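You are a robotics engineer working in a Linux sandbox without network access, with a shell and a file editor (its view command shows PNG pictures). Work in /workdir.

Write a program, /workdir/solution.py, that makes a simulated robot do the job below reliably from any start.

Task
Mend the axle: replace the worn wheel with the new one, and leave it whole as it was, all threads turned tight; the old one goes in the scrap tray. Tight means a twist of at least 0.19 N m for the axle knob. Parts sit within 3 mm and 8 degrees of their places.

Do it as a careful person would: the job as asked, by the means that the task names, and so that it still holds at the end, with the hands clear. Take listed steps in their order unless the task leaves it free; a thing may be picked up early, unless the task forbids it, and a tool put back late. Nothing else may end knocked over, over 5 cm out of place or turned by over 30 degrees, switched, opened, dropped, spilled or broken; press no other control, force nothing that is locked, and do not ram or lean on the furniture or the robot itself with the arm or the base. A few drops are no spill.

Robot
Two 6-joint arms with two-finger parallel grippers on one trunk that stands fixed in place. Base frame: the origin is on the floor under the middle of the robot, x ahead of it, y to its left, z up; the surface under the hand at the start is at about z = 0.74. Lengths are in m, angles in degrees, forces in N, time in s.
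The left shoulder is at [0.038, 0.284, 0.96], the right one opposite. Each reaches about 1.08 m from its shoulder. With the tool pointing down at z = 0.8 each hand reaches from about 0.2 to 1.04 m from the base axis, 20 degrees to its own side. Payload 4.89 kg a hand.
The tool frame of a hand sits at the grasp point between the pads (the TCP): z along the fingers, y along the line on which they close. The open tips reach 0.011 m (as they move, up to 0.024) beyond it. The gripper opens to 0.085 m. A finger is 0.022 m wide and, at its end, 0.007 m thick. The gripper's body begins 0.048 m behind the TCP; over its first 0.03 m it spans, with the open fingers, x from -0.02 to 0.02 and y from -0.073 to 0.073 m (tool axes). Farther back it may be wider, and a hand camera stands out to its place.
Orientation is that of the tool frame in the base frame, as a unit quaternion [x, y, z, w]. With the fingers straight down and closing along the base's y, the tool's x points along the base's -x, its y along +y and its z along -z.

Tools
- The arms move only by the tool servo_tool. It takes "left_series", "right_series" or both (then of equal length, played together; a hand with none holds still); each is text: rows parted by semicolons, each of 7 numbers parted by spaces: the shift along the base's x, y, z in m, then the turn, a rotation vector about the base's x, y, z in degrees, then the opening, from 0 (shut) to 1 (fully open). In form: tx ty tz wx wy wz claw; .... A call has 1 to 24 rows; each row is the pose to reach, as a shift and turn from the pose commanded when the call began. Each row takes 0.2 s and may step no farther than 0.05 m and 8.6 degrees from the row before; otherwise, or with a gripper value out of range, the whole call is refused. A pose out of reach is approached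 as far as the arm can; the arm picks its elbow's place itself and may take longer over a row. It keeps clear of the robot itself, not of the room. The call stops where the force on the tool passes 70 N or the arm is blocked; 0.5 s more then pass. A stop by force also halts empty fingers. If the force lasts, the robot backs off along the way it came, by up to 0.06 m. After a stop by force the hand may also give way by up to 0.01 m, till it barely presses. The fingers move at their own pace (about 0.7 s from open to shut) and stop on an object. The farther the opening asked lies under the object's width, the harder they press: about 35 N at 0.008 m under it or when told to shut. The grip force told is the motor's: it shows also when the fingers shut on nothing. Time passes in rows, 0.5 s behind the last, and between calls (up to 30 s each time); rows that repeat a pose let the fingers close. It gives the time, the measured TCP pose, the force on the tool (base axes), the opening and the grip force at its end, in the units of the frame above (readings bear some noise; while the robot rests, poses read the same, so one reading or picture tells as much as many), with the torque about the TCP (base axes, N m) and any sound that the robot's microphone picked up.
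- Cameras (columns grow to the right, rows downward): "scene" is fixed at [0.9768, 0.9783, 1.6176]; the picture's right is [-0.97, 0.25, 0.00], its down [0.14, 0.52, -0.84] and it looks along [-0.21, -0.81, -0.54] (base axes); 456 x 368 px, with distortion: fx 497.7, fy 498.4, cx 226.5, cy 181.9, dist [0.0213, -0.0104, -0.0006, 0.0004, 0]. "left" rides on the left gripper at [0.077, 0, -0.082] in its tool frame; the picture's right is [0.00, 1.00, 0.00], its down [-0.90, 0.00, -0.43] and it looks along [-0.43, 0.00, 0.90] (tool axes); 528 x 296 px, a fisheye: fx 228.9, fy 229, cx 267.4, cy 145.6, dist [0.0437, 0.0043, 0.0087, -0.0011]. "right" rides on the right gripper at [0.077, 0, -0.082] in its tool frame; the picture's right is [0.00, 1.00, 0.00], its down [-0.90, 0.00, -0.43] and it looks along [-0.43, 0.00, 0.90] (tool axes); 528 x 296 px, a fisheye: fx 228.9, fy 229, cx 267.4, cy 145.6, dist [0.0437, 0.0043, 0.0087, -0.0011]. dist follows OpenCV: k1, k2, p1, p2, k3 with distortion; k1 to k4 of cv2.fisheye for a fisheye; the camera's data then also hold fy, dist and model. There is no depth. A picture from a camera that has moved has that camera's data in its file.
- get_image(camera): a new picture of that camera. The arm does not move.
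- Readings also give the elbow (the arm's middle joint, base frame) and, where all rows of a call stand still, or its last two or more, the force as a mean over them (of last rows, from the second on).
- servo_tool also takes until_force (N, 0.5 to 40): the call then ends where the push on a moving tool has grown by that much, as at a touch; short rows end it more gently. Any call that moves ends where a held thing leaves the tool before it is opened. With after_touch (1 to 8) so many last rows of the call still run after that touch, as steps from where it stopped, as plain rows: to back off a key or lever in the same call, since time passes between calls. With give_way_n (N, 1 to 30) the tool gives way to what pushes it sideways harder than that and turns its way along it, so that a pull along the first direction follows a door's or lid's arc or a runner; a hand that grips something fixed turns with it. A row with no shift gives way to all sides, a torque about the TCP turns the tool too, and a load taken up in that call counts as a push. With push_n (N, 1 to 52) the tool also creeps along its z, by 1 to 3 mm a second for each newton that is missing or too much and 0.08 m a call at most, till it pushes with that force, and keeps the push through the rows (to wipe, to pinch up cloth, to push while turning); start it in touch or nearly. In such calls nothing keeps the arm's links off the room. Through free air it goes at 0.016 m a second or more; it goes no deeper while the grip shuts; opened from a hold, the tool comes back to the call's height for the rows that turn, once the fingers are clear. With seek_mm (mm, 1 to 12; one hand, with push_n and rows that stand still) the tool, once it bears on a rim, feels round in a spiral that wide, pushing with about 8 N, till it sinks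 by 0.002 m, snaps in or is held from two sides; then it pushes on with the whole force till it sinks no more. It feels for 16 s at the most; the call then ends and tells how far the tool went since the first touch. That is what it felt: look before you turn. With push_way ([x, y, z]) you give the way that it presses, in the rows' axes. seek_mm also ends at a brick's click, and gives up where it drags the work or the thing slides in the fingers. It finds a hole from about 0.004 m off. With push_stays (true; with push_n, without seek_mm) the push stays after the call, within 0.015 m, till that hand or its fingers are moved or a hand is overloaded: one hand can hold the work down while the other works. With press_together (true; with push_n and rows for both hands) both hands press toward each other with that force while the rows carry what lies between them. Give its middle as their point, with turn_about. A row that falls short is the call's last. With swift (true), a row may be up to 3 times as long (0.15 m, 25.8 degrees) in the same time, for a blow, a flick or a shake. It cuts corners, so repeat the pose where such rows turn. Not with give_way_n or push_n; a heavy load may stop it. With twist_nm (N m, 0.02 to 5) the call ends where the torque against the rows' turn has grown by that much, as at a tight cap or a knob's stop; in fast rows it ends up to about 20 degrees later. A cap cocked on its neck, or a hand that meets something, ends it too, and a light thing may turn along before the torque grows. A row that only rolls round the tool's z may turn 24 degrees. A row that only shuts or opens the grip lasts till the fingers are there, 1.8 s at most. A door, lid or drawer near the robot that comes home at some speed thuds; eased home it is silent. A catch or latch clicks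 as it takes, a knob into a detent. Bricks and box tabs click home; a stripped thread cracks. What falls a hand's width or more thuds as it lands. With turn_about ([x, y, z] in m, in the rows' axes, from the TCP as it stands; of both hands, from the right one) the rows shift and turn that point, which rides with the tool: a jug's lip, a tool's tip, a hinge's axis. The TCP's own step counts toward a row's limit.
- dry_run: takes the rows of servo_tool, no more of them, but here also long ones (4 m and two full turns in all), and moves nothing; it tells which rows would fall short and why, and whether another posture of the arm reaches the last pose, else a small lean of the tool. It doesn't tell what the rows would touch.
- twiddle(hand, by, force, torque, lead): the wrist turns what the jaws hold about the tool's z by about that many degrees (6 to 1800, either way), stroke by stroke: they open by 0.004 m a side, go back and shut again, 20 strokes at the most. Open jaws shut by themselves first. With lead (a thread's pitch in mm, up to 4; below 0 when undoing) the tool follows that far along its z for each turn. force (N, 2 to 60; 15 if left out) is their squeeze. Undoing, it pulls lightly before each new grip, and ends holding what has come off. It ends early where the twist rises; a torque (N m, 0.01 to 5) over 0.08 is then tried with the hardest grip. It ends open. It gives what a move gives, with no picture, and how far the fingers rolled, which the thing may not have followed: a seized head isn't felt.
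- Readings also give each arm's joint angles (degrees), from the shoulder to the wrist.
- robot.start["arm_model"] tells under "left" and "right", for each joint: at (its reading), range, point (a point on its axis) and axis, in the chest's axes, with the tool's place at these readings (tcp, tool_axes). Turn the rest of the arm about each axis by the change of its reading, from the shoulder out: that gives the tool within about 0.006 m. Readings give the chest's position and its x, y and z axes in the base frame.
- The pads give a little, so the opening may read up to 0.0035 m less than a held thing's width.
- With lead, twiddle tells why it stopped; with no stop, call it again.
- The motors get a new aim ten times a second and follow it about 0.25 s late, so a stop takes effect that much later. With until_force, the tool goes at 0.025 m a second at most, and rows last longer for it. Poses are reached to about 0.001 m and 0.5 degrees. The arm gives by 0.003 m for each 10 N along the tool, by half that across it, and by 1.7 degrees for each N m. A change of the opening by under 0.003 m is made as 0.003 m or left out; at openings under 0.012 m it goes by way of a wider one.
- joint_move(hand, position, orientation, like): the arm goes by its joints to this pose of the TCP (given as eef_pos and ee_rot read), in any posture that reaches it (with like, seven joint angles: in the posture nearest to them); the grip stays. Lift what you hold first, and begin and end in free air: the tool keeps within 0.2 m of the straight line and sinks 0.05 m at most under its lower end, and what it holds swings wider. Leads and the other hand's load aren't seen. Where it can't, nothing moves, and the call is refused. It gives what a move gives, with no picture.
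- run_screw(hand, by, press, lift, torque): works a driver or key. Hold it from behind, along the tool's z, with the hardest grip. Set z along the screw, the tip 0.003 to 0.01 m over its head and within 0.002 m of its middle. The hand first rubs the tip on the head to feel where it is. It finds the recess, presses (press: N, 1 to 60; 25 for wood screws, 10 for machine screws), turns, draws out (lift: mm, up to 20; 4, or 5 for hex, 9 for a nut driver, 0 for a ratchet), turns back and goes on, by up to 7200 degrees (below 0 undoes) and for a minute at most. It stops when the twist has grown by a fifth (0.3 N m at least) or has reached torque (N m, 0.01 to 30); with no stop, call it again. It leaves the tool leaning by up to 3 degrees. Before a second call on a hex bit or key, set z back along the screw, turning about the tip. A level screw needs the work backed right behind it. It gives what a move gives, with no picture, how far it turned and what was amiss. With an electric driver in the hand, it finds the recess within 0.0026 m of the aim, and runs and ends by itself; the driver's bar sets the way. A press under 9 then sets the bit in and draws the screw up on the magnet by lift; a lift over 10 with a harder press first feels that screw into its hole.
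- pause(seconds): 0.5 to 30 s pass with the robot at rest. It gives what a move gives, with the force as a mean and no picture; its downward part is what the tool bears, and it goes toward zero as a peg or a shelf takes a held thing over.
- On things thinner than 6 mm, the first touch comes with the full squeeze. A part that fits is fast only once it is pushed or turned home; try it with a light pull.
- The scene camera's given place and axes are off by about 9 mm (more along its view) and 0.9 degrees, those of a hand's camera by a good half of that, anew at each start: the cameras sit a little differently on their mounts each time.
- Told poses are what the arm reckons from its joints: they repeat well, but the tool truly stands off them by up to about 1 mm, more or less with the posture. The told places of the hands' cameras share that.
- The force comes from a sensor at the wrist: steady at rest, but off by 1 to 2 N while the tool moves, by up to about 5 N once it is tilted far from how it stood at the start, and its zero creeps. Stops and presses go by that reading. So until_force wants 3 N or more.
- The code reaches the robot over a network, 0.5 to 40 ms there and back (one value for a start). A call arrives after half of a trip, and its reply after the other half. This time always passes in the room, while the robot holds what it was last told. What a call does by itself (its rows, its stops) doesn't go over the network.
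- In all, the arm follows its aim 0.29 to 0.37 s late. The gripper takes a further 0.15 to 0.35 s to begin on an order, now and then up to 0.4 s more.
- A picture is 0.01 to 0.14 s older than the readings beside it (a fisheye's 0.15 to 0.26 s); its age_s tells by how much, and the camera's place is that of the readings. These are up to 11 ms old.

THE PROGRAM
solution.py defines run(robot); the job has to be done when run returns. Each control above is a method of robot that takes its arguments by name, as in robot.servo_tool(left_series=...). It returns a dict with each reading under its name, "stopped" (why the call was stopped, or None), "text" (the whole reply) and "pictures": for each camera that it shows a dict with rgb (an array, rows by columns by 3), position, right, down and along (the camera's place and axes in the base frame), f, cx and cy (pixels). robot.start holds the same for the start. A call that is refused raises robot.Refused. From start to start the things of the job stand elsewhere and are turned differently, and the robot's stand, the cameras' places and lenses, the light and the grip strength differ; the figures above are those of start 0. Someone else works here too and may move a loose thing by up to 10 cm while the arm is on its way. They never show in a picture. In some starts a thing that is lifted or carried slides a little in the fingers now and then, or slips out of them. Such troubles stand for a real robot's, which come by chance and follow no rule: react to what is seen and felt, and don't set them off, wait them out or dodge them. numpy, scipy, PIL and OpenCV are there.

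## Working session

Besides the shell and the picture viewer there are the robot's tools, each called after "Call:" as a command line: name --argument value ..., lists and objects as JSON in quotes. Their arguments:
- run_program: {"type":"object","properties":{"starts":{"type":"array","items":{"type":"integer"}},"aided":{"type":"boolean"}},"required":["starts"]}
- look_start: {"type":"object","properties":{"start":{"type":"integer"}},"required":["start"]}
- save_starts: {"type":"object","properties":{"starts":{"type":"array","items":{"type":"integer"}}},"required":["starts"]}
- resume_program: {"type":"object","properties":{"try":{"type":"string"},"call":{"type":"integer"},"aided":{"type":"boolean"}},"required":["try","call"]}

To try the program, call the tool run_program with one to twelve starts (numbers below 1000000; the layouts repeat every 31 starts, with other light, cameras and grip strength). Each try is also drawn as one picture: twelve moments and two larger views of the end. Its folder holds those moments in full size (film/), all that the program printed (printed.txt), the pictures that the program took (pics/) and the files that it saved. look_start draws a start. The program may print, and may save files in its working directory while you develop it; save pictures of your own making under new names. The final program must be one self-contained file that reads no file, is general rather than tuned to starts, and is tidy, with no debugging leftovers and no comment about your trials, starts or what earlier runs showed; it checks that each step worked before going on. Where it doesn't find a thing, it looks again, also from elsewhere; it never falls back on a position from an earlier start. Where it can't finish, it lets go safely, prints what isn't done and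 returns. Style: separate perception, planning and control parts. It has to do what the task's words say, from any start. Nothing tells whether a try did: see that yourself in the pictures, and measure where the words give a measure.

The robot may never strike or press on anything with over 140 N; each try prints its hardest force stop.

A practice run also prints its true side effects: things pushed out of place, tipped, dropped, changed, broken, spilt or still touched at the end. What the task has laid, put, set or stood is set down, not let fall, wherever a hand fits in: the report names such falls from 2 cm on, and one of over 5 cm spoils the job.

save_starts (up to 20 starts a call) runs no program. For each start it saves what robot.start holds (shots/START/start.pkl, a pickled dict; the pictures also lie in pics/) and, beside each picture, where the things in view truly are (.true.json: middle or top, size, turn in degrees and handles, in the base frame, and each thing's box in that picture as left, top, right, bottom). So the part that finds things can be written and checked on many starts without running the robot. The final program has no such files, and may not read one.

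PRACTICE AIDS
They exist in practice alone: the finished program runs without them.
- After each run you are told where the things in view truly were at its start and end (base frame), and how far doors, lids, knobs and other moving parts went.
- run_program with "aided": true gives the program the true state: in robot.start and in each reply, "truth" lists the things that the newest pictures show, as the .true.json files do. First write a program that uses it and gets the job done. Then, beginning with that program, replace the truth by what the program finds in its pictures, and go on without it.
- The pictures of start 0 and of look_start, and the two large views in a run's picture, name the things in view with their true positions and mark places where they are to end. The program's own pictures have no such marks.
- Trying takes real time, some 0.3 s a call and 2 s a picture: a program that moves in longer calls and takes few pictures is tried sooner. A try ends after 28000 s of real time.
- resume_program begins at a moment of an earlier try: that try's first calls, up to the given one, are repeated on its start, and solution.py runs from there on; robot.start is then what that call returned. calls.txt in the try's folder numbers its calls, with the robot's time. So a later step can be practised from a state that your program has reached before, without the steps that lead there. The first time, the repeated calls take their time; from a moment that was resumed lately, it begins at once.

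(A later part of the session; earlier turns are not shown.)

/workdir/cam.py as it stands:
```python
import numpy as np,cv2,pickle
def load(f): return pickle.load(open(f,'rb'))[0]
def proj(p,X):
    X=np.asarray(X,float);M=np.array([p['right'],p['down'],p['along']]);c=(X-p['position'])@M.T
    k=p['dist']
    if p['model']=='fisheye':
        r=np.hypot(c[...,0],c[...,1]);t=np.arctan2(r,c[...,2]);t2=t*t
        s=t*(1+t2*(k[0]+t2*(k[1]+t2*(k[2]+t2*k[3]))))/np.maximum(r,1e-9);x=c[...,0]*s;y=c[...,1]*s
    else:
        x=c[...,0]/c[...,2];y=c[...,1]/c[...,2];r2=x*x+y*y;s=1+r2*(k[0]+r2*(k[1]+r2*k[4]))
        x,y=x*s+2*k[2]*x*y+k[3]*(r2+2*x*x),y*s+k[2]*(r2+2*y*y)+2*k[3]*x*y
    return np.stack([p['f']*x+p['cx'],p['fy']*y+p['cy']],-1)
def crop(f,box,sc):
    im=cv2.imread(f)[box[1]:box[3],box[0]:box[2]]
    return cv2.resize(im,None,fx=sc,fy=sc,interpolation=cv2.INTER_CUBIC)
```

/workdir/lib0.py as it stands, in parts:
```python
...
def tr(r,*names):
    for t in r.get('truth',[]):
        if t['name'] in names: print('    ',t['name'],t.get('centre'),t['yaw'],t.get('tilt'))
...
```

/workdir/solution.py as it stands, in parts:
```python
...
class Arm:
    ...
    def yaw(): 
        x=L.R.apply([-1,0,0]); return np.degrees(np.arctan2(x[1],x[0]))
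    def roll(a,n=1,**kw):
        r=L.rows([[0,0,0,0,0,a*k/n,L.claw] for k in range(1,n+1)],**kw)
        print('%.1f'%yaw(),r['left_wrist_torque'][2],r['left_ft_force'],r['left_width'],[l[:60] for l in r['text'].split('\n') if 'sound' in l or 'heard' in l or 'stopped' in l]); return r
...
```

```bash
mkdir -p /workdir/src; cd /workdir; cat > src/00_head.py <<'E'
"""Mend the axle: undo the knob, unstack down to the worn wheel, scrap that wheel,
restack with the new one and turn the knob tight.

The file has five parts: the world model, perception, planning, control and the task.
Lengths are in metres, angles in degrees and forces in newtons, all in the base frame.
"""
from dataclasses import dataclass, field, replace
from itertools import product

import cv2
import numpy as np
from scipy.optimize import least_squares, minimize
from scipy.spatial.transform import Rotation


# ======================================================================================
# World model
# ======================================================================================

UP = np.array([0.0, 0.0, 1.0])


@dataclass(frozen=True)
class Shape:
    """A ring-shaped part: its size, its colour and the circles that show on its faces."""
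    name: str
    radius: float
    height: float
    colour: str
    circles: tuple
    rounding: float = 0.0

    @property
    def width(self):
        return 2 * self.radius


WHEEL = Shape("wheel", 0.0258, 0.018, "yellow", (0.0065, 0.0105, 0.0235), 0.0045)
WORN_WHEEL = Shape("worn wheel", 0.0255, 0.018, "brown", (0.0065, 0.0105), 0.0035)
SHORT_SPACER = Shape("short spacer", 0.011, 0.014, "grey", (0.0065, 0.011))
LONG_SPACER = Shape("long spacer", 0.011, 0.028, "grey", (0.0065, 0.011))
KNOB = Shape("knob", 0.0167, 0.017, "orange", (0.0055, 0.0167))

# The whole axle from the bottom up, with the height of each part's underside over the table.
STACK = ((WHEEL, 0.040), (SHORT_SPACER, 0.058), (WHEEL, 0.072), (LONG_SPACER, 0.090),
         (WHEEL, 0.118), (SHORT_SPACER, 0.136), (WHEEL, 0.150), (KNOB, 0.169))
KNOB_TOP = STACK[-1][1] + KNOB.height
AXLE_TIP = 0.1825
AXLE_RADIUS = 0.006
THREAD_LEAD = 0.0015
THREAD_LENGTH = 0.009
JIG_HALF = np.array([0.035, 0.07])
JIG_HEIGHT = 0.027
TRAY_HALF = np.array([0.065, 0.055])
TRAY_HEIGHT = 0.03
TRAY_FLOOR = 0.004
# The leaflet stands like a tent: its half width, and its front foot, ridge and back foot.
LEAFLET_HALF = 0.21
LEAFLET_SECTION = np.array([[-0.0965, 0.0], [0.0565, 0.265], [0.0965, 0.0]])
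NOMINAL_TABLE = 0.74


class Mishap(Exception):
    """A step did not work; it may be tried again after a fresh look."""


class GiveUp(Exception):
    """The job cannot be finished."""


@dataclass(eq=False)
class Part:
    """A part and what is known of it. place: axle, table, tray, hand or lost."""
    shape: Shape
    seat: float
    place: str
    centre: np.ndarray
    axis: np.ndarray = field(default_factory=UP.copy)

    @property
    def upright(self):
        return abs(self.axis[2]) > 0.99


@dataclass
class World:
    """Axle as x, y; jig, tray and leaflet as x, y, yaw."""
    table: float = NOMINAL_TABLE
    axle: np.ndarray = None
    jig: np.ndarray = None
    tray: np.ndarray = None
    leaflet: np.ndarray = None
    parts: list = field(default_factory=list)

    def on_axle(self, height):
        return np.array([*self.axle, self.table + height])

    def seated_centre(self, part):
        return self.on_axle(part.seat + part.shape.height / 2)


def unit(v):
    return v / np.maximum(np.linalg.norm(v, axis=-1, keepdims=True), 1e-12)


def heading(yaw):
    """Level unit vector(s) at this yaw."""
    a = np.radians(yaw)
    return np.stack([np.cos(a), np.sin(a), np.zeros_like(a)], -1)


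def placed(points, poses, z):
    """Local points (K, 3) of things standing at poses (..., x y yaw), as (..., K, 3)."""
    poses = np.asarray(poses, float)[..., None, :]
    foot = np.concatenate([poses[..., :2], np.full_like(poses[..., :1], z)], -1)
    return (foot + points[:, :1] * heading(poses[..., 2])
            + points[:, 1:2] * heading(poses[..., 2] + 90) + points[:, 2:] * UP)


def local(points, pose, z):
    """Base points in the frame of a thing standing at pose (x, y, yaw)."""
    axes = np.array([heading(pose[2]), heading(pose[2] + 90), UP])
    return (points - [pose[0], pose[1], z]) @ axes.T


def grid(*axes):
    return np.stack(np.meshgrid(*axes, indexing="ij"), -1).reshape(-1, len(axes))


def span(half, step):
    n = int(round(half / step))
    return np.arange(-n, n + 1) * step


def box_distance(points, low, high):
    """Signed distance from points to an axis-aligned box."""
    d = np.maximum(np.asarray(low) - points, points - np.asarray(high))
    return np.linalg.norm(np.maximum(d, 0), axis=-1) + np.minimum(d.max(-1), 0)


def cylinder_distance(points, centre, axis, radius, height):
    along = (points - centre) @ axis
    across = np.linalg.norm(points - centre - along[..., None] * axis, axis=-1)
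    return box_distance(np.stack([across, along], -1), [-radius, -height / 2], [radius, height / 2])


def leaflet_distance(points, world):
    p = local(points, world.leaflet, world.table)
    q = p[..., 1:]
    gaps, inside = [], True
    for a, b in zip(LEAFLET_SECTION, np.roll(LEAFLET_SECTION, -1, 0)):
        edge = b - a
        t = np.clip((q - a) @ edge / (edge @ edge), 0, 1)
        gaps.append(np.linalg.norm(q - a - t[..., None] * edge, axis=-1))
        inside = inside & ((q - a) @ [edge[1], -edge[0]] >= 0)
    section = np.min(gaps, 0) * np.where(inside, -1, 1)
    d = np.stack([section, np.abs(p[..., 0]) - LEAFLET_HALF], -1)
    return np.linalg.norm(np.maximum(d, 0), axis=-1) + np.minimum(d.max(-1), 0)


def jig_distance(points, world):
    return box_distance(local(points, world.jig, world.table), [*-JIG_HALF, -1], [*JIG_HALF, JIG_HEIGHT])


def tray_distance(points, world, hollow=False):
    p = local(points, world.tray, world.table)
    outer = box_distance(p, [*-TRAY_HALF, -1], [*TRAY_HALF, TRAY_HEIGHT])
    if not hollow:
        return outer
    inner = TRAY_HALF - 0.005
    return np.maximum(outer, -box_distance(p, [*-inner, -1], [*inner, 1]))


E
cat > src/10_perception.py <<'E'
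# ======================================================================================
# Perception
# ======================================================================================

# Hue, its tolerance and the least saturation, once the table's grey is taken as white.
HUES = {"red": (3, 9, 0.35), "orange": (21, 10, 0.42), "brown": (26, 13, 0.22),
        "yellow": (55, 13, 0.35), "blue": (216, 14, 0.26)}
WORK_AREA = grid(np.arange(0.25, 1.2, 0.005), np.arange(-0.6, 0.6, 0.005))


def ramp(x, low, high):
    return np.clip((x - low) / (high - low), 0, 1)


def lookup(image, pixels, outside=0.0):
    """Bilinear values of an image at pixel positions (..., 2)."""
    u, v = pixels[..., 0], pixels[..., 1]
    rows, cols = image.shape[:2]
    inside = (u >= 0) & (u < cols - 1) & (v >= 0) & (v < rows - 1)
    u, v = np.where(inside, u, 0), np.where(inside, v, 0)
    j, i = u.astype(int), v.astype(int)
    a, b = u - j, v - i
    value = ((1 - b) * ((1 - a) * image[i, j] + a * image[i, j + 1])
             + b * ((1 - a) * image[i + 1, j] + a * image[i + 1, j + 1]))
    return np.where(inside, value, outside)


class View:
    """One picture with its camera model and colour maps.

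    mount corrects the told camera pose: a shift and a rotation vector in the camera's axes.
    """

    def __init__(self, picture, mount=None, fingers=None):
        self.fisheye = picture.get("model") == "fisheye"
        self.focal = np.array([picture["f"], picture.get("fy", picture["f"])])
        self.middle = np.array([picture["cx"], picture["cy"]])
        self.dist = np.pad(np.asarray(picture.get("dist", ()), float), (0, 5))
        self.told_position = np.asarray(picture["position"], float)
        axes = np.array([picture["right"], picture["down"], picture["along"]], float).T
        self.told_axes = Rotation.from_matrix(axes).as_matrix()
        self.remount(np.zeros(6) if mount is None else mount)
        rgb = np.asarray(picture["rgb"], np.float32)
        self.rgb = rgb / self._table_colour(rgb)
        self.grey = self.rgb.mean(2)
        self.open = self._open_pixels(fingers)
        self._maps = {}

    def remount(self, mount):
        self.position = self.told_position + self.told_axes @ mount[:3]
        self.axes = self.told_axes @ Rotation.from_rotvec(mount[3:]).as_matrix()

    def project(self, points):
        c = (points - self.position) @ self.axes
        k = self.dist
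        if self.fisheye:
            r = np.maximum(np.hypot(c[..., 0], c[..., 1]), 1e-9)
            t = np.minimum(np.arctan2(r, c[..., 2]), 1.7)
            t2 = t * t
            xy = c[..., :2] * (t * (1 + t2 * (k[0] + t2 * (k[1] + t2 * (k[2] + t2 * k[3])))) / r)[..., None]
        else:
            xy = c[..., :2] / np.maximum(c[..., 2:], 1e-3)
            r2 = np.minimum((xy * xy).sum(-1, keepdims=True), 1.5)
            xy = xy * (1 + r2 * (k[0] + r2 * (k[1] + r2 * k[4])))
        return xy * self.focal + self.middle

    def pixels_per_metre(self, point):
        return self.focal[0] / np.linalg.norm(point - self.position, axis=-1)

    def _table_colour(self, rgb):
        area = grid(np.linspace(0.35, 1.05, 60), np.linspace(-0.45, 0.45, 60), [NOMINAL_TABLE])
        pixels = self.project(area)
        colours = np.stack([lookup(rgb[..., k], pixels) for k in range(3)], -1)
        colours = colours[(colours.min(1) > 45) & (colours.min(1) > 0.8 * colours.max(1))]
        return np.median(colours, 0).astype(np.float32) if len(colours) > 20 else np.float32(128)

    def _open_pixels(self, fingers):
        """1 where the picture shows the room, 0 on the lens's rim and on the hand's own balls."""
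        mask = np.ones(self.grey.shape, np.float32)
        if self.fisheye:
            v, u = np.indices(mask.shape)
            mask[np.hypot(u - self.middle[0], v - self.middle[1]) > 0.49 * mask.shape[1]] = 0
        for *centre, radius in () if fingers is None else fingers:
            u, v = np.round(self.project(np.array(centre))).astype(int)
            cv2.circle(mask, (int(u), int(v)), int(radius * self.pixels_per_metre(np.array(centre))), 0, -1)
        return mask

    def colour(self, name, blur=0.0):
        """How well each pixel fits a named colour, from 0 to 1."""
        key = name, round(float(blur), 1)
        if key not in self._maps:
            self._maps[key] = (cv2.GaussianBlur(self.colour(name), (0, 0), key[1]) if key[1]
                               else self._classify(name).astype(np.float32))
        return self._maps[key]

    def _classify(self, name):
        hue, saturation, value = cv2.split(cv2.cvtColor(cv2.GaussianBlur(self.rgb, (0, 0), 0.7), cv2.COLOR_RGB2HSV))
        if name == "white":
            return ramp(value, 1.12, 1.3) * ramp(saturation, 0.26, 0.18)
        if name == "table":
            return ramp(saturation, 0.16, 0.1) * ramp(value, 0.45, 0.6) * ramp(value, 1.45, 1.3)
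        aim, tolerance, least = HUES[name]
        fit = (ramp(np.abs((hue - aim + 180) % 360 - 180), 1.25 * tolerance, 0.75 * tolerance)
               * ramp(saturation, least - 0.06, least + 0.06) * ramp(value, 0.15, 0.25))
        if name == "orange":
            return fit * ramp(value, 0.6, 0.9)
        return fit * ramp(value, 1.25, 1.05) if name == "brown" else fit

    def tint(self, name):
        """A channel, linear in the pixels, that is high on this colour and zero on grey."""
        if name not in self._maps:
            r, g, b = cv2.split(self.rgb)
            self._maps[name] = (r + g) / 2 - b if name == "yellow" else r - b
        return self._maps[name]

    def shows(self, name, points, blur=0.0):
        pixels = self.project(points)
        return lookup(self.colour(name, blur), pixels) * lookup(self.open, pixels)

    def sees(self, points):
        return lookup(self.open, self.project(points))


def lift(xy, z):
    return np.concatenate([xy, np.full_like(xy[..., :1], z)], -1)


def find_axle(views, table):
    """Where the knob, the wheels and the jig line up over one another in all views."""
    marks = [("orange", KNOB_TOP - 0.006, 2.0), ("blue", JIG_HEIGHT / 2, 1.0)]
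    marks += [("yellow", seat + shape.height / 2, 0.7) for shape, seat in STACK if shape is WHEEL]
    votes = {name: np.zeros(len(WORK_AREA)) for name in ("orange", "blue", "yellow")}
    for view in views:
        blur = 0.012 * view.pixels_per_metre(np.array([0.75, 0, table]))
        for name, height, weight in marks:
            votes[name] += weight * np.sqrt(view.shows(name, lift(WORK_AREA, table + height), blur) + 1e-4)
    score = np.cbrt(votes["orange"] * votes["blue"] * votes["yellow"])
    return WORK_AREA[score.argmax()].copy() if score.max() > 0.7 else None


def find_jig(views, world):
    """The jig's yaw: the one at which its block and its two ears cover the most blue."""
    outline = np.vstack([grid([-0.028, 0.028], span(0.044, 0.011), [JIG_HEIGHT]),
                         grid(span(0.028, 0.007), [-0.044, 0.044], [JIG_HEIGHT]),
                         grid([-0.007, 0.007], [-0.064, -0.056, 0.056, 0.064], [0.005])])
    poses = grid(world.axle[:1], world.axle[1:], np.arange(-90.0, 90, 3))
    points = placed(outline, poses, world.table)
    return poses[sum(view.shows("blue", points, 1.0).mean(-1) for view in views).argmax()]


def fit_pose(score, candidates, steps):
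    """The best of the candidate poses (x, y, yaw), refined on ever finer grids."""
    values = np.concatenate([score(c, steps[0][0]) for c in np.array_split(candidates, len(candidates) // 3000 + 1)])
    pose = candidates[values.argmax()]
    for shift, turn in steps:
        near = pose + grid(span(3 * shift, shift), span(3 * shift, shift), span(3 * turn, turn))
        values = score(near, shift)
        pose = near[values.argmax()]
    return pose, values.max()


def find_leaflet(views, world):
    """The pose at which the leaflet's front is white and its surround is not."""
    def front(across, upward):
        uv = np.array(list(product(across, upward)), float)
        return np.c_[uv[:, 0] * LEAFLET_HALF, LEAFLET_SECTION[0] + uv[:, 1:] * np.diff(LEAFLET_SECTION[:2], axis=0)]

    along, up = np.linspace(-0.94, 0.94, 9), np.linspace(0.04, 0.96, 6)
    inside = front(along, up)
    outside = np.vstack([front(along, (-0.06, 1.06)), front((-1.09, 1.09), up)])
    slope = np.diff(LEAFLET_SECTION[:2], axis=0)[0]

    def score(poses, step):
        middle, normal = np.moveaxis(placed(np.array([inside.mean(0), inside.mean(0) + [0, -slope[1], slope[0]]]),
                                            poses, world.table), -2, 0)
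        total = 0
        for view in views:
            blur = max(0.4 * step * view.pixels_per_metre(np.array([*world.axle, world.table])), 1)
            facing = ramp((unit(view.position - middle) * unit(normal - middle)).sum(-1), 0.05, 0.4)
            within, around = placed(inside, poses, world.table), placed(outside, poses, world.table)
            white = view.shows("white", within, blur) - view.shows("table", within, blur) * 0.5
            total = total + facing * (white.mean(-1) - 0.8 * view.shows("white", around, blur).mean(-1))
        return total

    candidates = grid(span(0.51, 0.03), span(0.51, 0.03), np.arange(-180.0, 180, 12)) + [*world.axle, 0]
    candidates = candidates[np.hypot(*(candidates[:, :2] - world.axle).T) > 0.12]
    pose, value = fit_pose(score, candidates, ((0.03, 6), (0.012, 3), (0.004, 1)))
    return pose if value > 0.15 else None


def find_tray(views, world):
    """The pose at which the tray's rim and floor are red and its surround is not."""
    def frame(half, z):
        x, y = np.linspace(-half[0], half[0], 7), np.linspace(-half[1], half[1], 6)
        return np.vstack([grid(x, y[[0, -1]], [z]), grid(x[[0, -1]], y[1:-1], [z])])

    inside = np.vstack([frame(TRAY_HALF - 0.005, TRAY_HEIGHT), frame(TRAY_HALF - 0.006, 0), frame(TRAY_HALF / 2, 0.01)])
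    outside = np.vstack([frame(TRAY_HALF + 0.007, TRAY_HEIGHT), frame(TRAY_HALF + 0.007, 0)])
    red = sum(view.shows("red", lift(WORK_AREA, world.table + 0.015), 4) for view in views)
    spots = WORK_AREA[red > max(0.7 * red.max(), 0.3)][::5]
    if not len(spots):
        return None

    def score(poses, _):
        within, around = placed(inside, poses, world.table), placed(outside, poses, world.table)
        return sum(view.shows("red", within, 1).mean(-1) - 0.5 * view.shows("red", around, 1).mean(-1)
                   for view in views)

    candidates = np.vstack([lift(spots, yaw) for yaw in np.arange(-90.0, 90, 15)])
    pose, value = fit_pose(score, candidates, ((0.005, 5), (0.0015, 1.5)))
    return pose if value > 0.45 else None


E
cat > t_coarse.py <<'E'
import pickle,json,time,sys
exec(open('src/00_head.py').read()+open('src/10_perception.py').read())
res={}
for i in range(31):
    s=pickle.load(open(f'shots/{i}/start.pkl','rb'))
    th=sum((json.load(open(f'shots/{i}/pics/000_{c}.true.json'))['things'] for c in ('scene','left','right')),[])
    g=lambda n:([t for t in th if t['name']==n]+[None])[0]
    t0=time.time(); views=[View(p) for p in s['pictures'].values()]
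    w=World(); w.axle=find_axle(views,w.table); w.jig=find_jig(views,w); w.leaflet=find_leaflet(views,w); w.tray=find_tray(views,w)
    lf=g('axle leaflet'); tr=g('scrap tray')
    nw=[t for t in th if t['name']=='wheel' and t['centre'][2]<0.76][0]['centre']
    print(i,'axle',np.round((w.axle-g('axle knob')['centre'][:2])*1000),w.jig[2],'leaf',np.round(w.leaflet,3),lf and np.round((w.leaflet-[*lf['centre'][:2],lf['yaw']])*[1000,1000,1]),'tray',np.round((w.tray[:2]-tr['top'][:2])*1000),(w.tray[2]-tr['yaw']+90)%180-90,'%.1fs'%(time.time()-t0))
    res[i]=dict(axle=g('axle knob')['centre'][:2],leaflet=[*lf['centre'][:2],lf['yaw']] if lf else w.leaflet,tray=[*tr['top'][:2],tr['yaw']],wheel=nw)
pickle.dump(res,open('layouts.pkl','wb'))
E
python3 t_coarse.py
```

```text
0 axle [-10.   0.] -3.0 leaf [ 4.90e-01 -3.40e-02  1.07e+02] [-10.  -1.   1.] tray [-7. -5.] 0.5 2.3s
1 axle [ -5. -10.] 36.0 leaf [  0.533  -0.344 107.   ] [-20. -47.   6.] tray [-7. -1.] -1.5 2.1s
2 axle [15. 20.] -90.0 leaf [ 6.43e-01 -4.00e-03  8.90e+01] [22. 12.  0.] tray [-9. -0.] -4.5 2.0s
3 axle [-20.   0.] 3.0 leaf [  1.14   0.16 -81.  ] None tray [ -8. -13.] 0.5 2.0s
4 axle [ -5. -10.] 6.0 leaf [  1.271   0.128 -69.   ] None tray [-3. -7.] -1.5 1.8s
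5 axle [-15.   5.] 6.0 leaf [  0.841   0.137 -95.   ] None tray [-3.  3.] 0.5 2.0s
6 axle [-15.   0.] 9.0 leaf [  1.111   0.108 -84.   ] None tray [2. 3.] -0.5 1.9s
7 axle [-5. -5.] 3.0 leaf [  0.955   0.159 -67.   ] None tray [-1. -3.] 0.5 2.1s
8 axle [-15. -10.] 9.0 leaf [ 0.587 -0.148 89.   ] [-15. -52.   2.] tray [-4. -7.] 0.0 2.1s
9 axle [-10. -10.] 3.0 leaf [  1.2     0.108 -90.   ] None tray [-2.  3.] 1.0 2.2s
10 axle [-5. 15.] -3.0 leaf [  1.077   0.175 -69.   ] None tray [-0.  1.] 0.0 2.1s
11 axle [-10. -15.] 9.0 leaf [  1.07    0.177 -88.   ] None tray [-5. -5.] 3.5 2.4s
12 axle [-15.   5.] -12.0 leaf [ 9.47e-01  7.70e-02 -1.05e+02] None tray [4. 6.] 1.0 2.3s
13 axle [-5. -5.] -9.0 leaf [ 1.045e+00  8.900e-02 -1.020e+02] None tray [ 2. -3.] -1.5 2.2s
14 axle [-10. -15.] 9.0 leaf [ 9.86e-01  2.90e-02 -9.30e+01] None tray [ 2. -7.] -3.0 2.0s
15 axle [-10.   0.] -3.0 leaf [  0.998   0.158 -95.   ] None tray [-1. -3.] 1.0 2.1s
16 axle [-15.   0.] 3.0 leaf [ 0.545 -0.182 93.   ] [-18.   9.  -1.] tray [-2. -1.] -0.5 2.1s
17 axle [-10.   5.] 0.0 leaf [  1.056   0.299 -70.   ] None tray [-1. -5.] -0.5 2.0s
18 axle [-10.  -5.] -3.0 leaf [ 0.514 -0.211 87.   ] [ -7. -24.   0.] tray [-3. -7.] 0.5 2.1s
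19 axle [-10.   0.] 6.0 leaf [ 4.72e-01 -7.40e-02  9.20e+01] [-9. 11.  5.] tray [2. 4.] -1.0 2.0s
20 axle [-15.   0.] -3.0 leaf [ 9.85e-01  6.20e-02 -1.04e+02] None tray [-7. -3.] 0.5 2.1s
21 axle [-15. -10.] 3.0 leaf [  1.195   0.242 -86.   ] None tray [-8.  2.] 1.0 2.1s
22 axle [-20.  -5.] 6.0 leaf [ 0.56  -0.215 69.   ] [-16.  26.  -3.] tray [-6. -2.] -1.0 2.2s
23 axle [-15. -10.] 9.0 leaf [  0.633  -0.216 112.   ] [ -8. -30.   3.] tray [0. 0.] -1.5 2.1s
24 axle [0. 5.] 3.0 leaf [   0.878    0.207 -104.   ] None tray [-1.  6.] 0.5 2.2s
25 axle [-10.   5.] -6.0 leaf [  1.074   0.155 -91.   ] None tray [-5. -0.] 2.0 2.2s
26 axle [-10. -10.] 3.0 leaf [  0.892   0.11  -88.   ] None tray [0. 0.] -0.5 2.1s
27 axle [-15.   5.] 0.0 leaf [   0.921    0.289 -102.   ] None tray [ 1. -5.] 1.0 2.1s
28 axle [-10.  10.] -3.0 leaf [ 0.544 -0.234 80.   ] [-5.  7. -1.] tray [-7.  2.] 1.0 2.1s
29 axle [-15.  -5.] 6.0 leaf [ 0.591 -0.133 98.   ] [-16. -22.   1.] tray [-10. -17.] 1.0 2.0s
30 axle [-5. 10.] -3.0 leaf [   0.899    0.214 -100.   ] [  5. -11.   2.] tray [-4. -7.] 1.5 2.2s
```

```bash
cd /workdir; python3 - <<'E'
s=open('src/00_head.py').read()
a=s.index('@dataclass(frozen=True)'); b=s.index('# The whole axle')
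s=s[:a]+'''@dataclass(frozen=True)
class Shape:
    """A ring-shaped part: its size, its colour and the circles that show on its faces.

    A circle is (radius, channel, sign); sign is 1 where the channel is higher inside it.
    """
    name: str
    radius: float
    height: float
    colour: str
    circles: tuple
    rounding: float = 0.0

    @property
    def width(self):
        return 2 * self.radius


HUB = ((0.0065, "grey", -1), (0.0107, "grey", 1))
WHEEL = Shape("wheel", 0.0258, 0.018, "yellow", HUB + ((0.0232, "yellow", -1),), 0.004)
WORN_WHEEL = Shape("worn wheel", 0.0255, 0.018, "brown", HUB, 0.003)
SHORT_SPACER = Shape("short spacer", 0.011, 0.014, "grey", HUB)
LONG_SPACER = Shape("long spacer", 0.011, 0.028, "grey", HUB)
KNOB = Shape("knob", 0.0167, 0.017, "orange", ((0.0057, "orange", -1), (0.0167, "orange", 1)))

'''+s[b:]
open('src/00_head.py','w').write(s)
s=open('src/10_perception.py').read()
a=s.index('    def tint('); b=s.index('    def shows(')
s=s[:a]+'''    def channel(self, name, blur):
        """A picture in which the edges of a part of this colour have a step of about 1."""
        key = "channel", name, round(float(blur), 1)
        if key not in self._maps:
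            r, g, b = cv2.split(cv2.GaussianBlur(self.rgb, (0, 0), key[2]))
            self._maps[key] = {"grey": lambda: 2.5 * np.log((r + g + b) / 3 + 0.2),
                               "yellow": lambda: 3.0 * ((r + g) / 2 - b),
                               "orange": lambda: 2.5 * (r - b),
                               "brown": lambda: 6.0 * (r - b)}[name]()
        return self._maps[key]

'''+s[b:]
open('src/10_perception.py','w').write(s)
E
cat > src/12_rings.py <<'E'
def ring_edges(view, shape, centres, axes):
    """The edges that a part shows to a view, for N poses at once.

    Gives a list of (channel, sign, weight, points, outward), the arrays being (N, K, 3).
    """
    centres, axes = centres[:, None], axes[:, None]
    sight = view.position - centres
    axes = axes * np.where((sight * axes).sum(-1, keepdims=True) < 0, -1, 1)
    aside = sight - (sight * axes).sum(-1, keepdims=True) * axes + [1e-7, 2e-7, 3e-7]
    front = unit(aside)
    side = np.cross(axes, front)
    limb = np.arccos(np.minimum(shape.radius / np.linalg.norm(aside, axis=-1, keepdims=True), 1))

    def arc(radius, height, angles):
        radial = np.cos(angles) * front + np.sin(angles) * side
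        points = centres + height * axes + radius * radial
        outward = unit(np.cross(np.cross(axes, radial), view.position - points))
        return points, outward * np.where((outward * radial).sum(-1, keepdims=True) < 0, -1, 1)

    def shares(n):
        return ((np.arange(n) + 0.5) / n)[None, :, None]

    edges = [(channel, sign, 1.0, *arc(radius, shape.height / 2, 2 * np.pi * shares(20)))
             for radius, channel, sign in shape.circles]
    core, level = shape.radius - shape.rounding, shape.height / 2 - shape.rounding
    far = arc(core, np.where(limb > 0, -level, level), np.maximum(limb, 0.3) * (2 * shares(12) - 1))
    near = arc(core, level, limb + (2 * np.pi - 2 * limb) * shares(12))
    heights = level * (2 * np.tile(shares(3), (1, 2, 1)) - 1)
    angles = limb * np.repeat([-1, 1], 3)[None, :, None]
    flanks = arc(core, heights, angles)[0], np.cos(angles) * front + np.sin(angles) * side
    points, outward = (np.concatenate(x, 1) for x in zip(far, near, flanks))
    sign, weight = (0, 1.0) if shape.colour == "grey" else (1, 1.5)
    return edges + [(shape.colour, sign, weight, points + shape.rounding * outward, outward)]


def signed_step(step, sign):
    """How well a step in a channel, inside less outside, fits the sign that is expected."""
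    return np.abs(step) if sign == 0 else np.maximum(sign * step, -0.3 * sign * step)


def ring_score(views, shape, centres, axes, blur=0.8):
    """From 0 to 1 for each pose: how much of the part's edges the views show there."""
    total = count = 0
    for view in views:
        reach = (0.7 + blur) / view.pixels_per_metre(centres)[:, None, None]
        for channel, sign, weight, points, outward in ring_edges(view, shape, centres, axes):
            inner, outer = view.project(points - reach * outward), view.project(points + reach * outward)
            image = view.channel(channel, blur)
            seen = lookup(view.open, inner) * lookup(view.open, outer)
            step = signed_step(lookup(image, inner) - lookup(image, outer), sign)
            total = total + weight * (seen * np.tanh(2 * step)).mean(1)
            count = count + weight * (0.25 + 0.75 * seen.mean(1))
    return total / count


def edge_marks(view, shape, centre, axis, reach):
    """Per edge point of a part: the nearest real edge's pixel, its normal and a weight."""
    marks = []
    offsets = np.arange(-reach - 1, reach + 1.01, 0.25)
    for channel, sign, weight, points, outward in ring_edges(view, shape, centre[None], axis[None]):
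        pixels = view.project(points[0])
        normals = unit(view.project(points[0] + 1e-4 * outward[0]) - pixels)
        scan = pixels[:, None] + offsets[:, None] * normals[:, None]
        values = lookup(view.channel(channel, 0.6), scan)
        steps = signed_step(values[:, :-8] - values[:, 8:], sign)
        middles = offsets[4:-4]
        peak = (steps * np.exp(-0.5 * (middles / reach) ** 2)).argmax(1)
        strength = steps[np.arange(len(peak)), peak]
        crest = np.maximum(steps - 0.6 * strength[:, None], 1e-9) * (np.abs(middles - middles[peak, None]) < 1.6)
        shift = (crest * middles).sum(1) / crest.sum(1)
        trust = weight * ramp(strength, 0.06, 0.5) * lookup(view.open, scan).min(1)
        marks.append(np.c_[pixels + shift[:, None] * normals, normals, trust])
    return np.vstack(marks)


def refine_ring(views, shape, centre, axis, shifts, turns=()):
    """Fit a part's pose to the edges, moving it along shifts and turning it about turns."""
    shifts, turns = np.reshape(shifts, (-1, 3)), np.reshape(turns, (-1, 3))
    for reach in (3, 2, 1.5):
        marks = [edge_marks(view, shape, centre, axis, reach) for view in views]

        def moved(x):
            return (centre + 0.001 * x[:len(shifts)] @ shifts,
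                    Rotation.from_rotvec(0.02 * x[len(shifts):] @ turns).apply(axis))

        def misses(x):
            c, a = moved(x)
            out = [0.05 * x]
            for view, mark in zip(views, marks):
                points = np.vstack([edge[3][0] for edge in ring_edges(view, shape, c[None], a[None])])
                out.append(((view.project(points) - mark[:, :2]) * mark[:, 2:4]).sum(1) * np.sqrt(mark[:, 4]))
            return np.concatenate(out)

        centre, axis = moved(least_squares(misses, np.zeros(len(shifts) + len(turns)), loss="soft_l1",
                                           f_scale=0.4, max_nfev=8).x)
    return centre, axis


LEVEL = np.eye(3)[:2]


def best_pose(views, shape, centres, axes, step):
    """The best of many poses that lie about step apart."""
    blur = np.clip(0.45 * step * max(view.pixels_per_metre(centres.mean(0)) for view in views), 0.8, 2.5)
    pieces = np.array_split(np.arange(len(centres)), len(centres) // 1500 + 1)
    best = np.concatenate([ring_score(views, shape, centres[i], axes[i], blur) for i in pieces]).argmax()
    return centres[best], axes[best]


def find_upright(views, shape, guess, reach):
    """An upright part within reach of guess, at its height: centre and score."""
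    centres = guess + lift(grid(span(reach, 0.0015), span(reach, 0.0015)), 0)
    centre, _ = best_pose(views, shape, centres, np.tile(UP, (len(centres), 1)), 0.0015)
    centre, _ = refine_ring(views, shape, centre, UP, LEVEL)
    return centre, ring_score(views, shape, centre[None], UP[None])[0]


E
cat > t_ring.py <<'E'
import pickle,json,time,sys
exec(open('src/00_head.py').read()+open('src/10_perception.py').read()+open('src/12_rings.py').read())
from cam import load
def overlay(view,p,shape,c,a,sc=3,half=70):
    u=np.round(view.project(c)).astype(int)
    im=np.pad(p['rgb'][:,:,::-1],((half,half),(half,half),(0,0)))[u[1]:u[1]+2*half,u[0]:u[0]+2*half]
    im=cv2.resize(im,None,fx=sc,fy=sc,interpolation=cv2.INTER_CUBIC)
    for e in ring_edges(view,shape,c[None],a[None]):
        for q in (view.project(e[3][0])-u+half+0.5)*sc-0.5: cv2.circle(im,tuple(np.round(q*8).astype(int)),10,(255,0,255),-1,cv2.LINE_AA,3)
    return im
if __name__=='__main__':
  cases=[('003_start5/a_near',KNOB,(.6,.2,.9175)),('003_start5/a_above',KNOB,(.6,.2,.9175)),('003_start5/a_wheel',WHEEL,(.476,.061,.749)),('006_start5/d_worn_put_up',WORN_WHEEL,(.45,.2,.749)),
   ('006_start5/d_ls_put_up',LONG_SPACER,(.601,.469,.754)),('009_start5/e_ss_over',SHORT_SPACER,(.5,.45,.747)),('009_start5/e_w2_over',WHEEL,(.701,.359,.749)),('009_start5/e_knob_over',KNOB,(.5,.359,.7485)),
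   ('006_start5/d_all',LONG_SPACER,(.601,.469,.754)),('006_start5/d_all',WORN_WHEEL,(.45,.2,.749)),('009_start5/e_ls_at',LONG_SPACER,(.6,.47,.754)),('009_start5/e_w3_at',WHEEL,(.6,.36,.749))]
  ims=[]
  for f,sh,c in cases:
    p=load('runs/'+f+'.pkl'); v=View(p); c=np.array(c); t0=time.time()
    e,s=find_upright([v],sh,c,0.02); e3,_=refine_ring([v],sh,e,UP,np.eye(3))
    print(f,sh.name,np.round((e-c)*1000,1),'%.2f'%s,'free',np.round((e3-c)*1000,1),'%.2f'%ring_score([v],sh,e3[None],UP[None])[0],'none %.2f'%find_upright([v],sh,c+[0,.07,0],0.015)[1],'%.1fs'%(time.time()-t0))
    ims.append(overlay(v,p,sh,e3,UP))
  cv2.imwrite('v/a.png',np.vstack([np.hstack(ims[k:k+4]) for k in range(0,12,4)]))
E
python3 t_ring.py
```

```text
003_start5/a_near knob [-7.4  1.1  0. ] 0.73 free [  1.5   0.9 -12.2] 0.94 none 0.06 0.2s
003_start5/a_above knob [-2.2 -1.8  0. ] 0.99 free [  1.6  -1.9 -12.9] 1.00 none 0.05 0.1s
003_start5/a_wheel wheel [-3.7  0.2  0. ] 0.71 free [ 0.2  0.4 -8.7] 0.91 none 0.18 0.2s
006_start5/d_worn_put_up worn wheel [-2.6  3.2  0. ] 0.64 free [ 6.  -4.7 -7.4] 0.92 none 0.06 0.2s
006_start5/d_ls_put_up long spacer [-3.5  6.   0. ] 0.66 free [ 5.8 -4.4 -8.2] 0.80 none 0.05 0.1s
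009_start5/e_ss_over short spacer [-3.1  0.6  0. ] 0.86 free [  2.9   0.9 -13.5] 0.93 none 0.03 0.1s
009_start5/e_w2_over wheel [-2.1  3.8  0. ] 0.72 free [ 4.1 -2.3 -8.4] 0.83 none 0.06 0.2s
009_start5/e_knob_over knob [-3.8  0.7  0. ] 0.89 free [  3.5   0.8 -15.8] 0.98 none 0.02 0.1s
006_start5/d_all long spacer [-4.  -0.7  0. ] 0.95 free [  5.5   4.7 -27. ] 0.83 none 0.05 0.1s
006_start5/d_all worn wheel [-0.7  3.9  0. ] 0.99 free [-1.   1.7 -3.6] 0.99 none 0.11 0.1s
009_start5/e_ls_at long spacer [-17.7  14.8   0. ] 0.60 free [-18.4  15.3   0.2] 0.59 none 0.12 0.1s
009_start5/e_w3_at wheel [-4.4  0.3  0. ] 0.61 free [-0.1  0.7 -7.2] 0.89 none 0.19 0.2s
```

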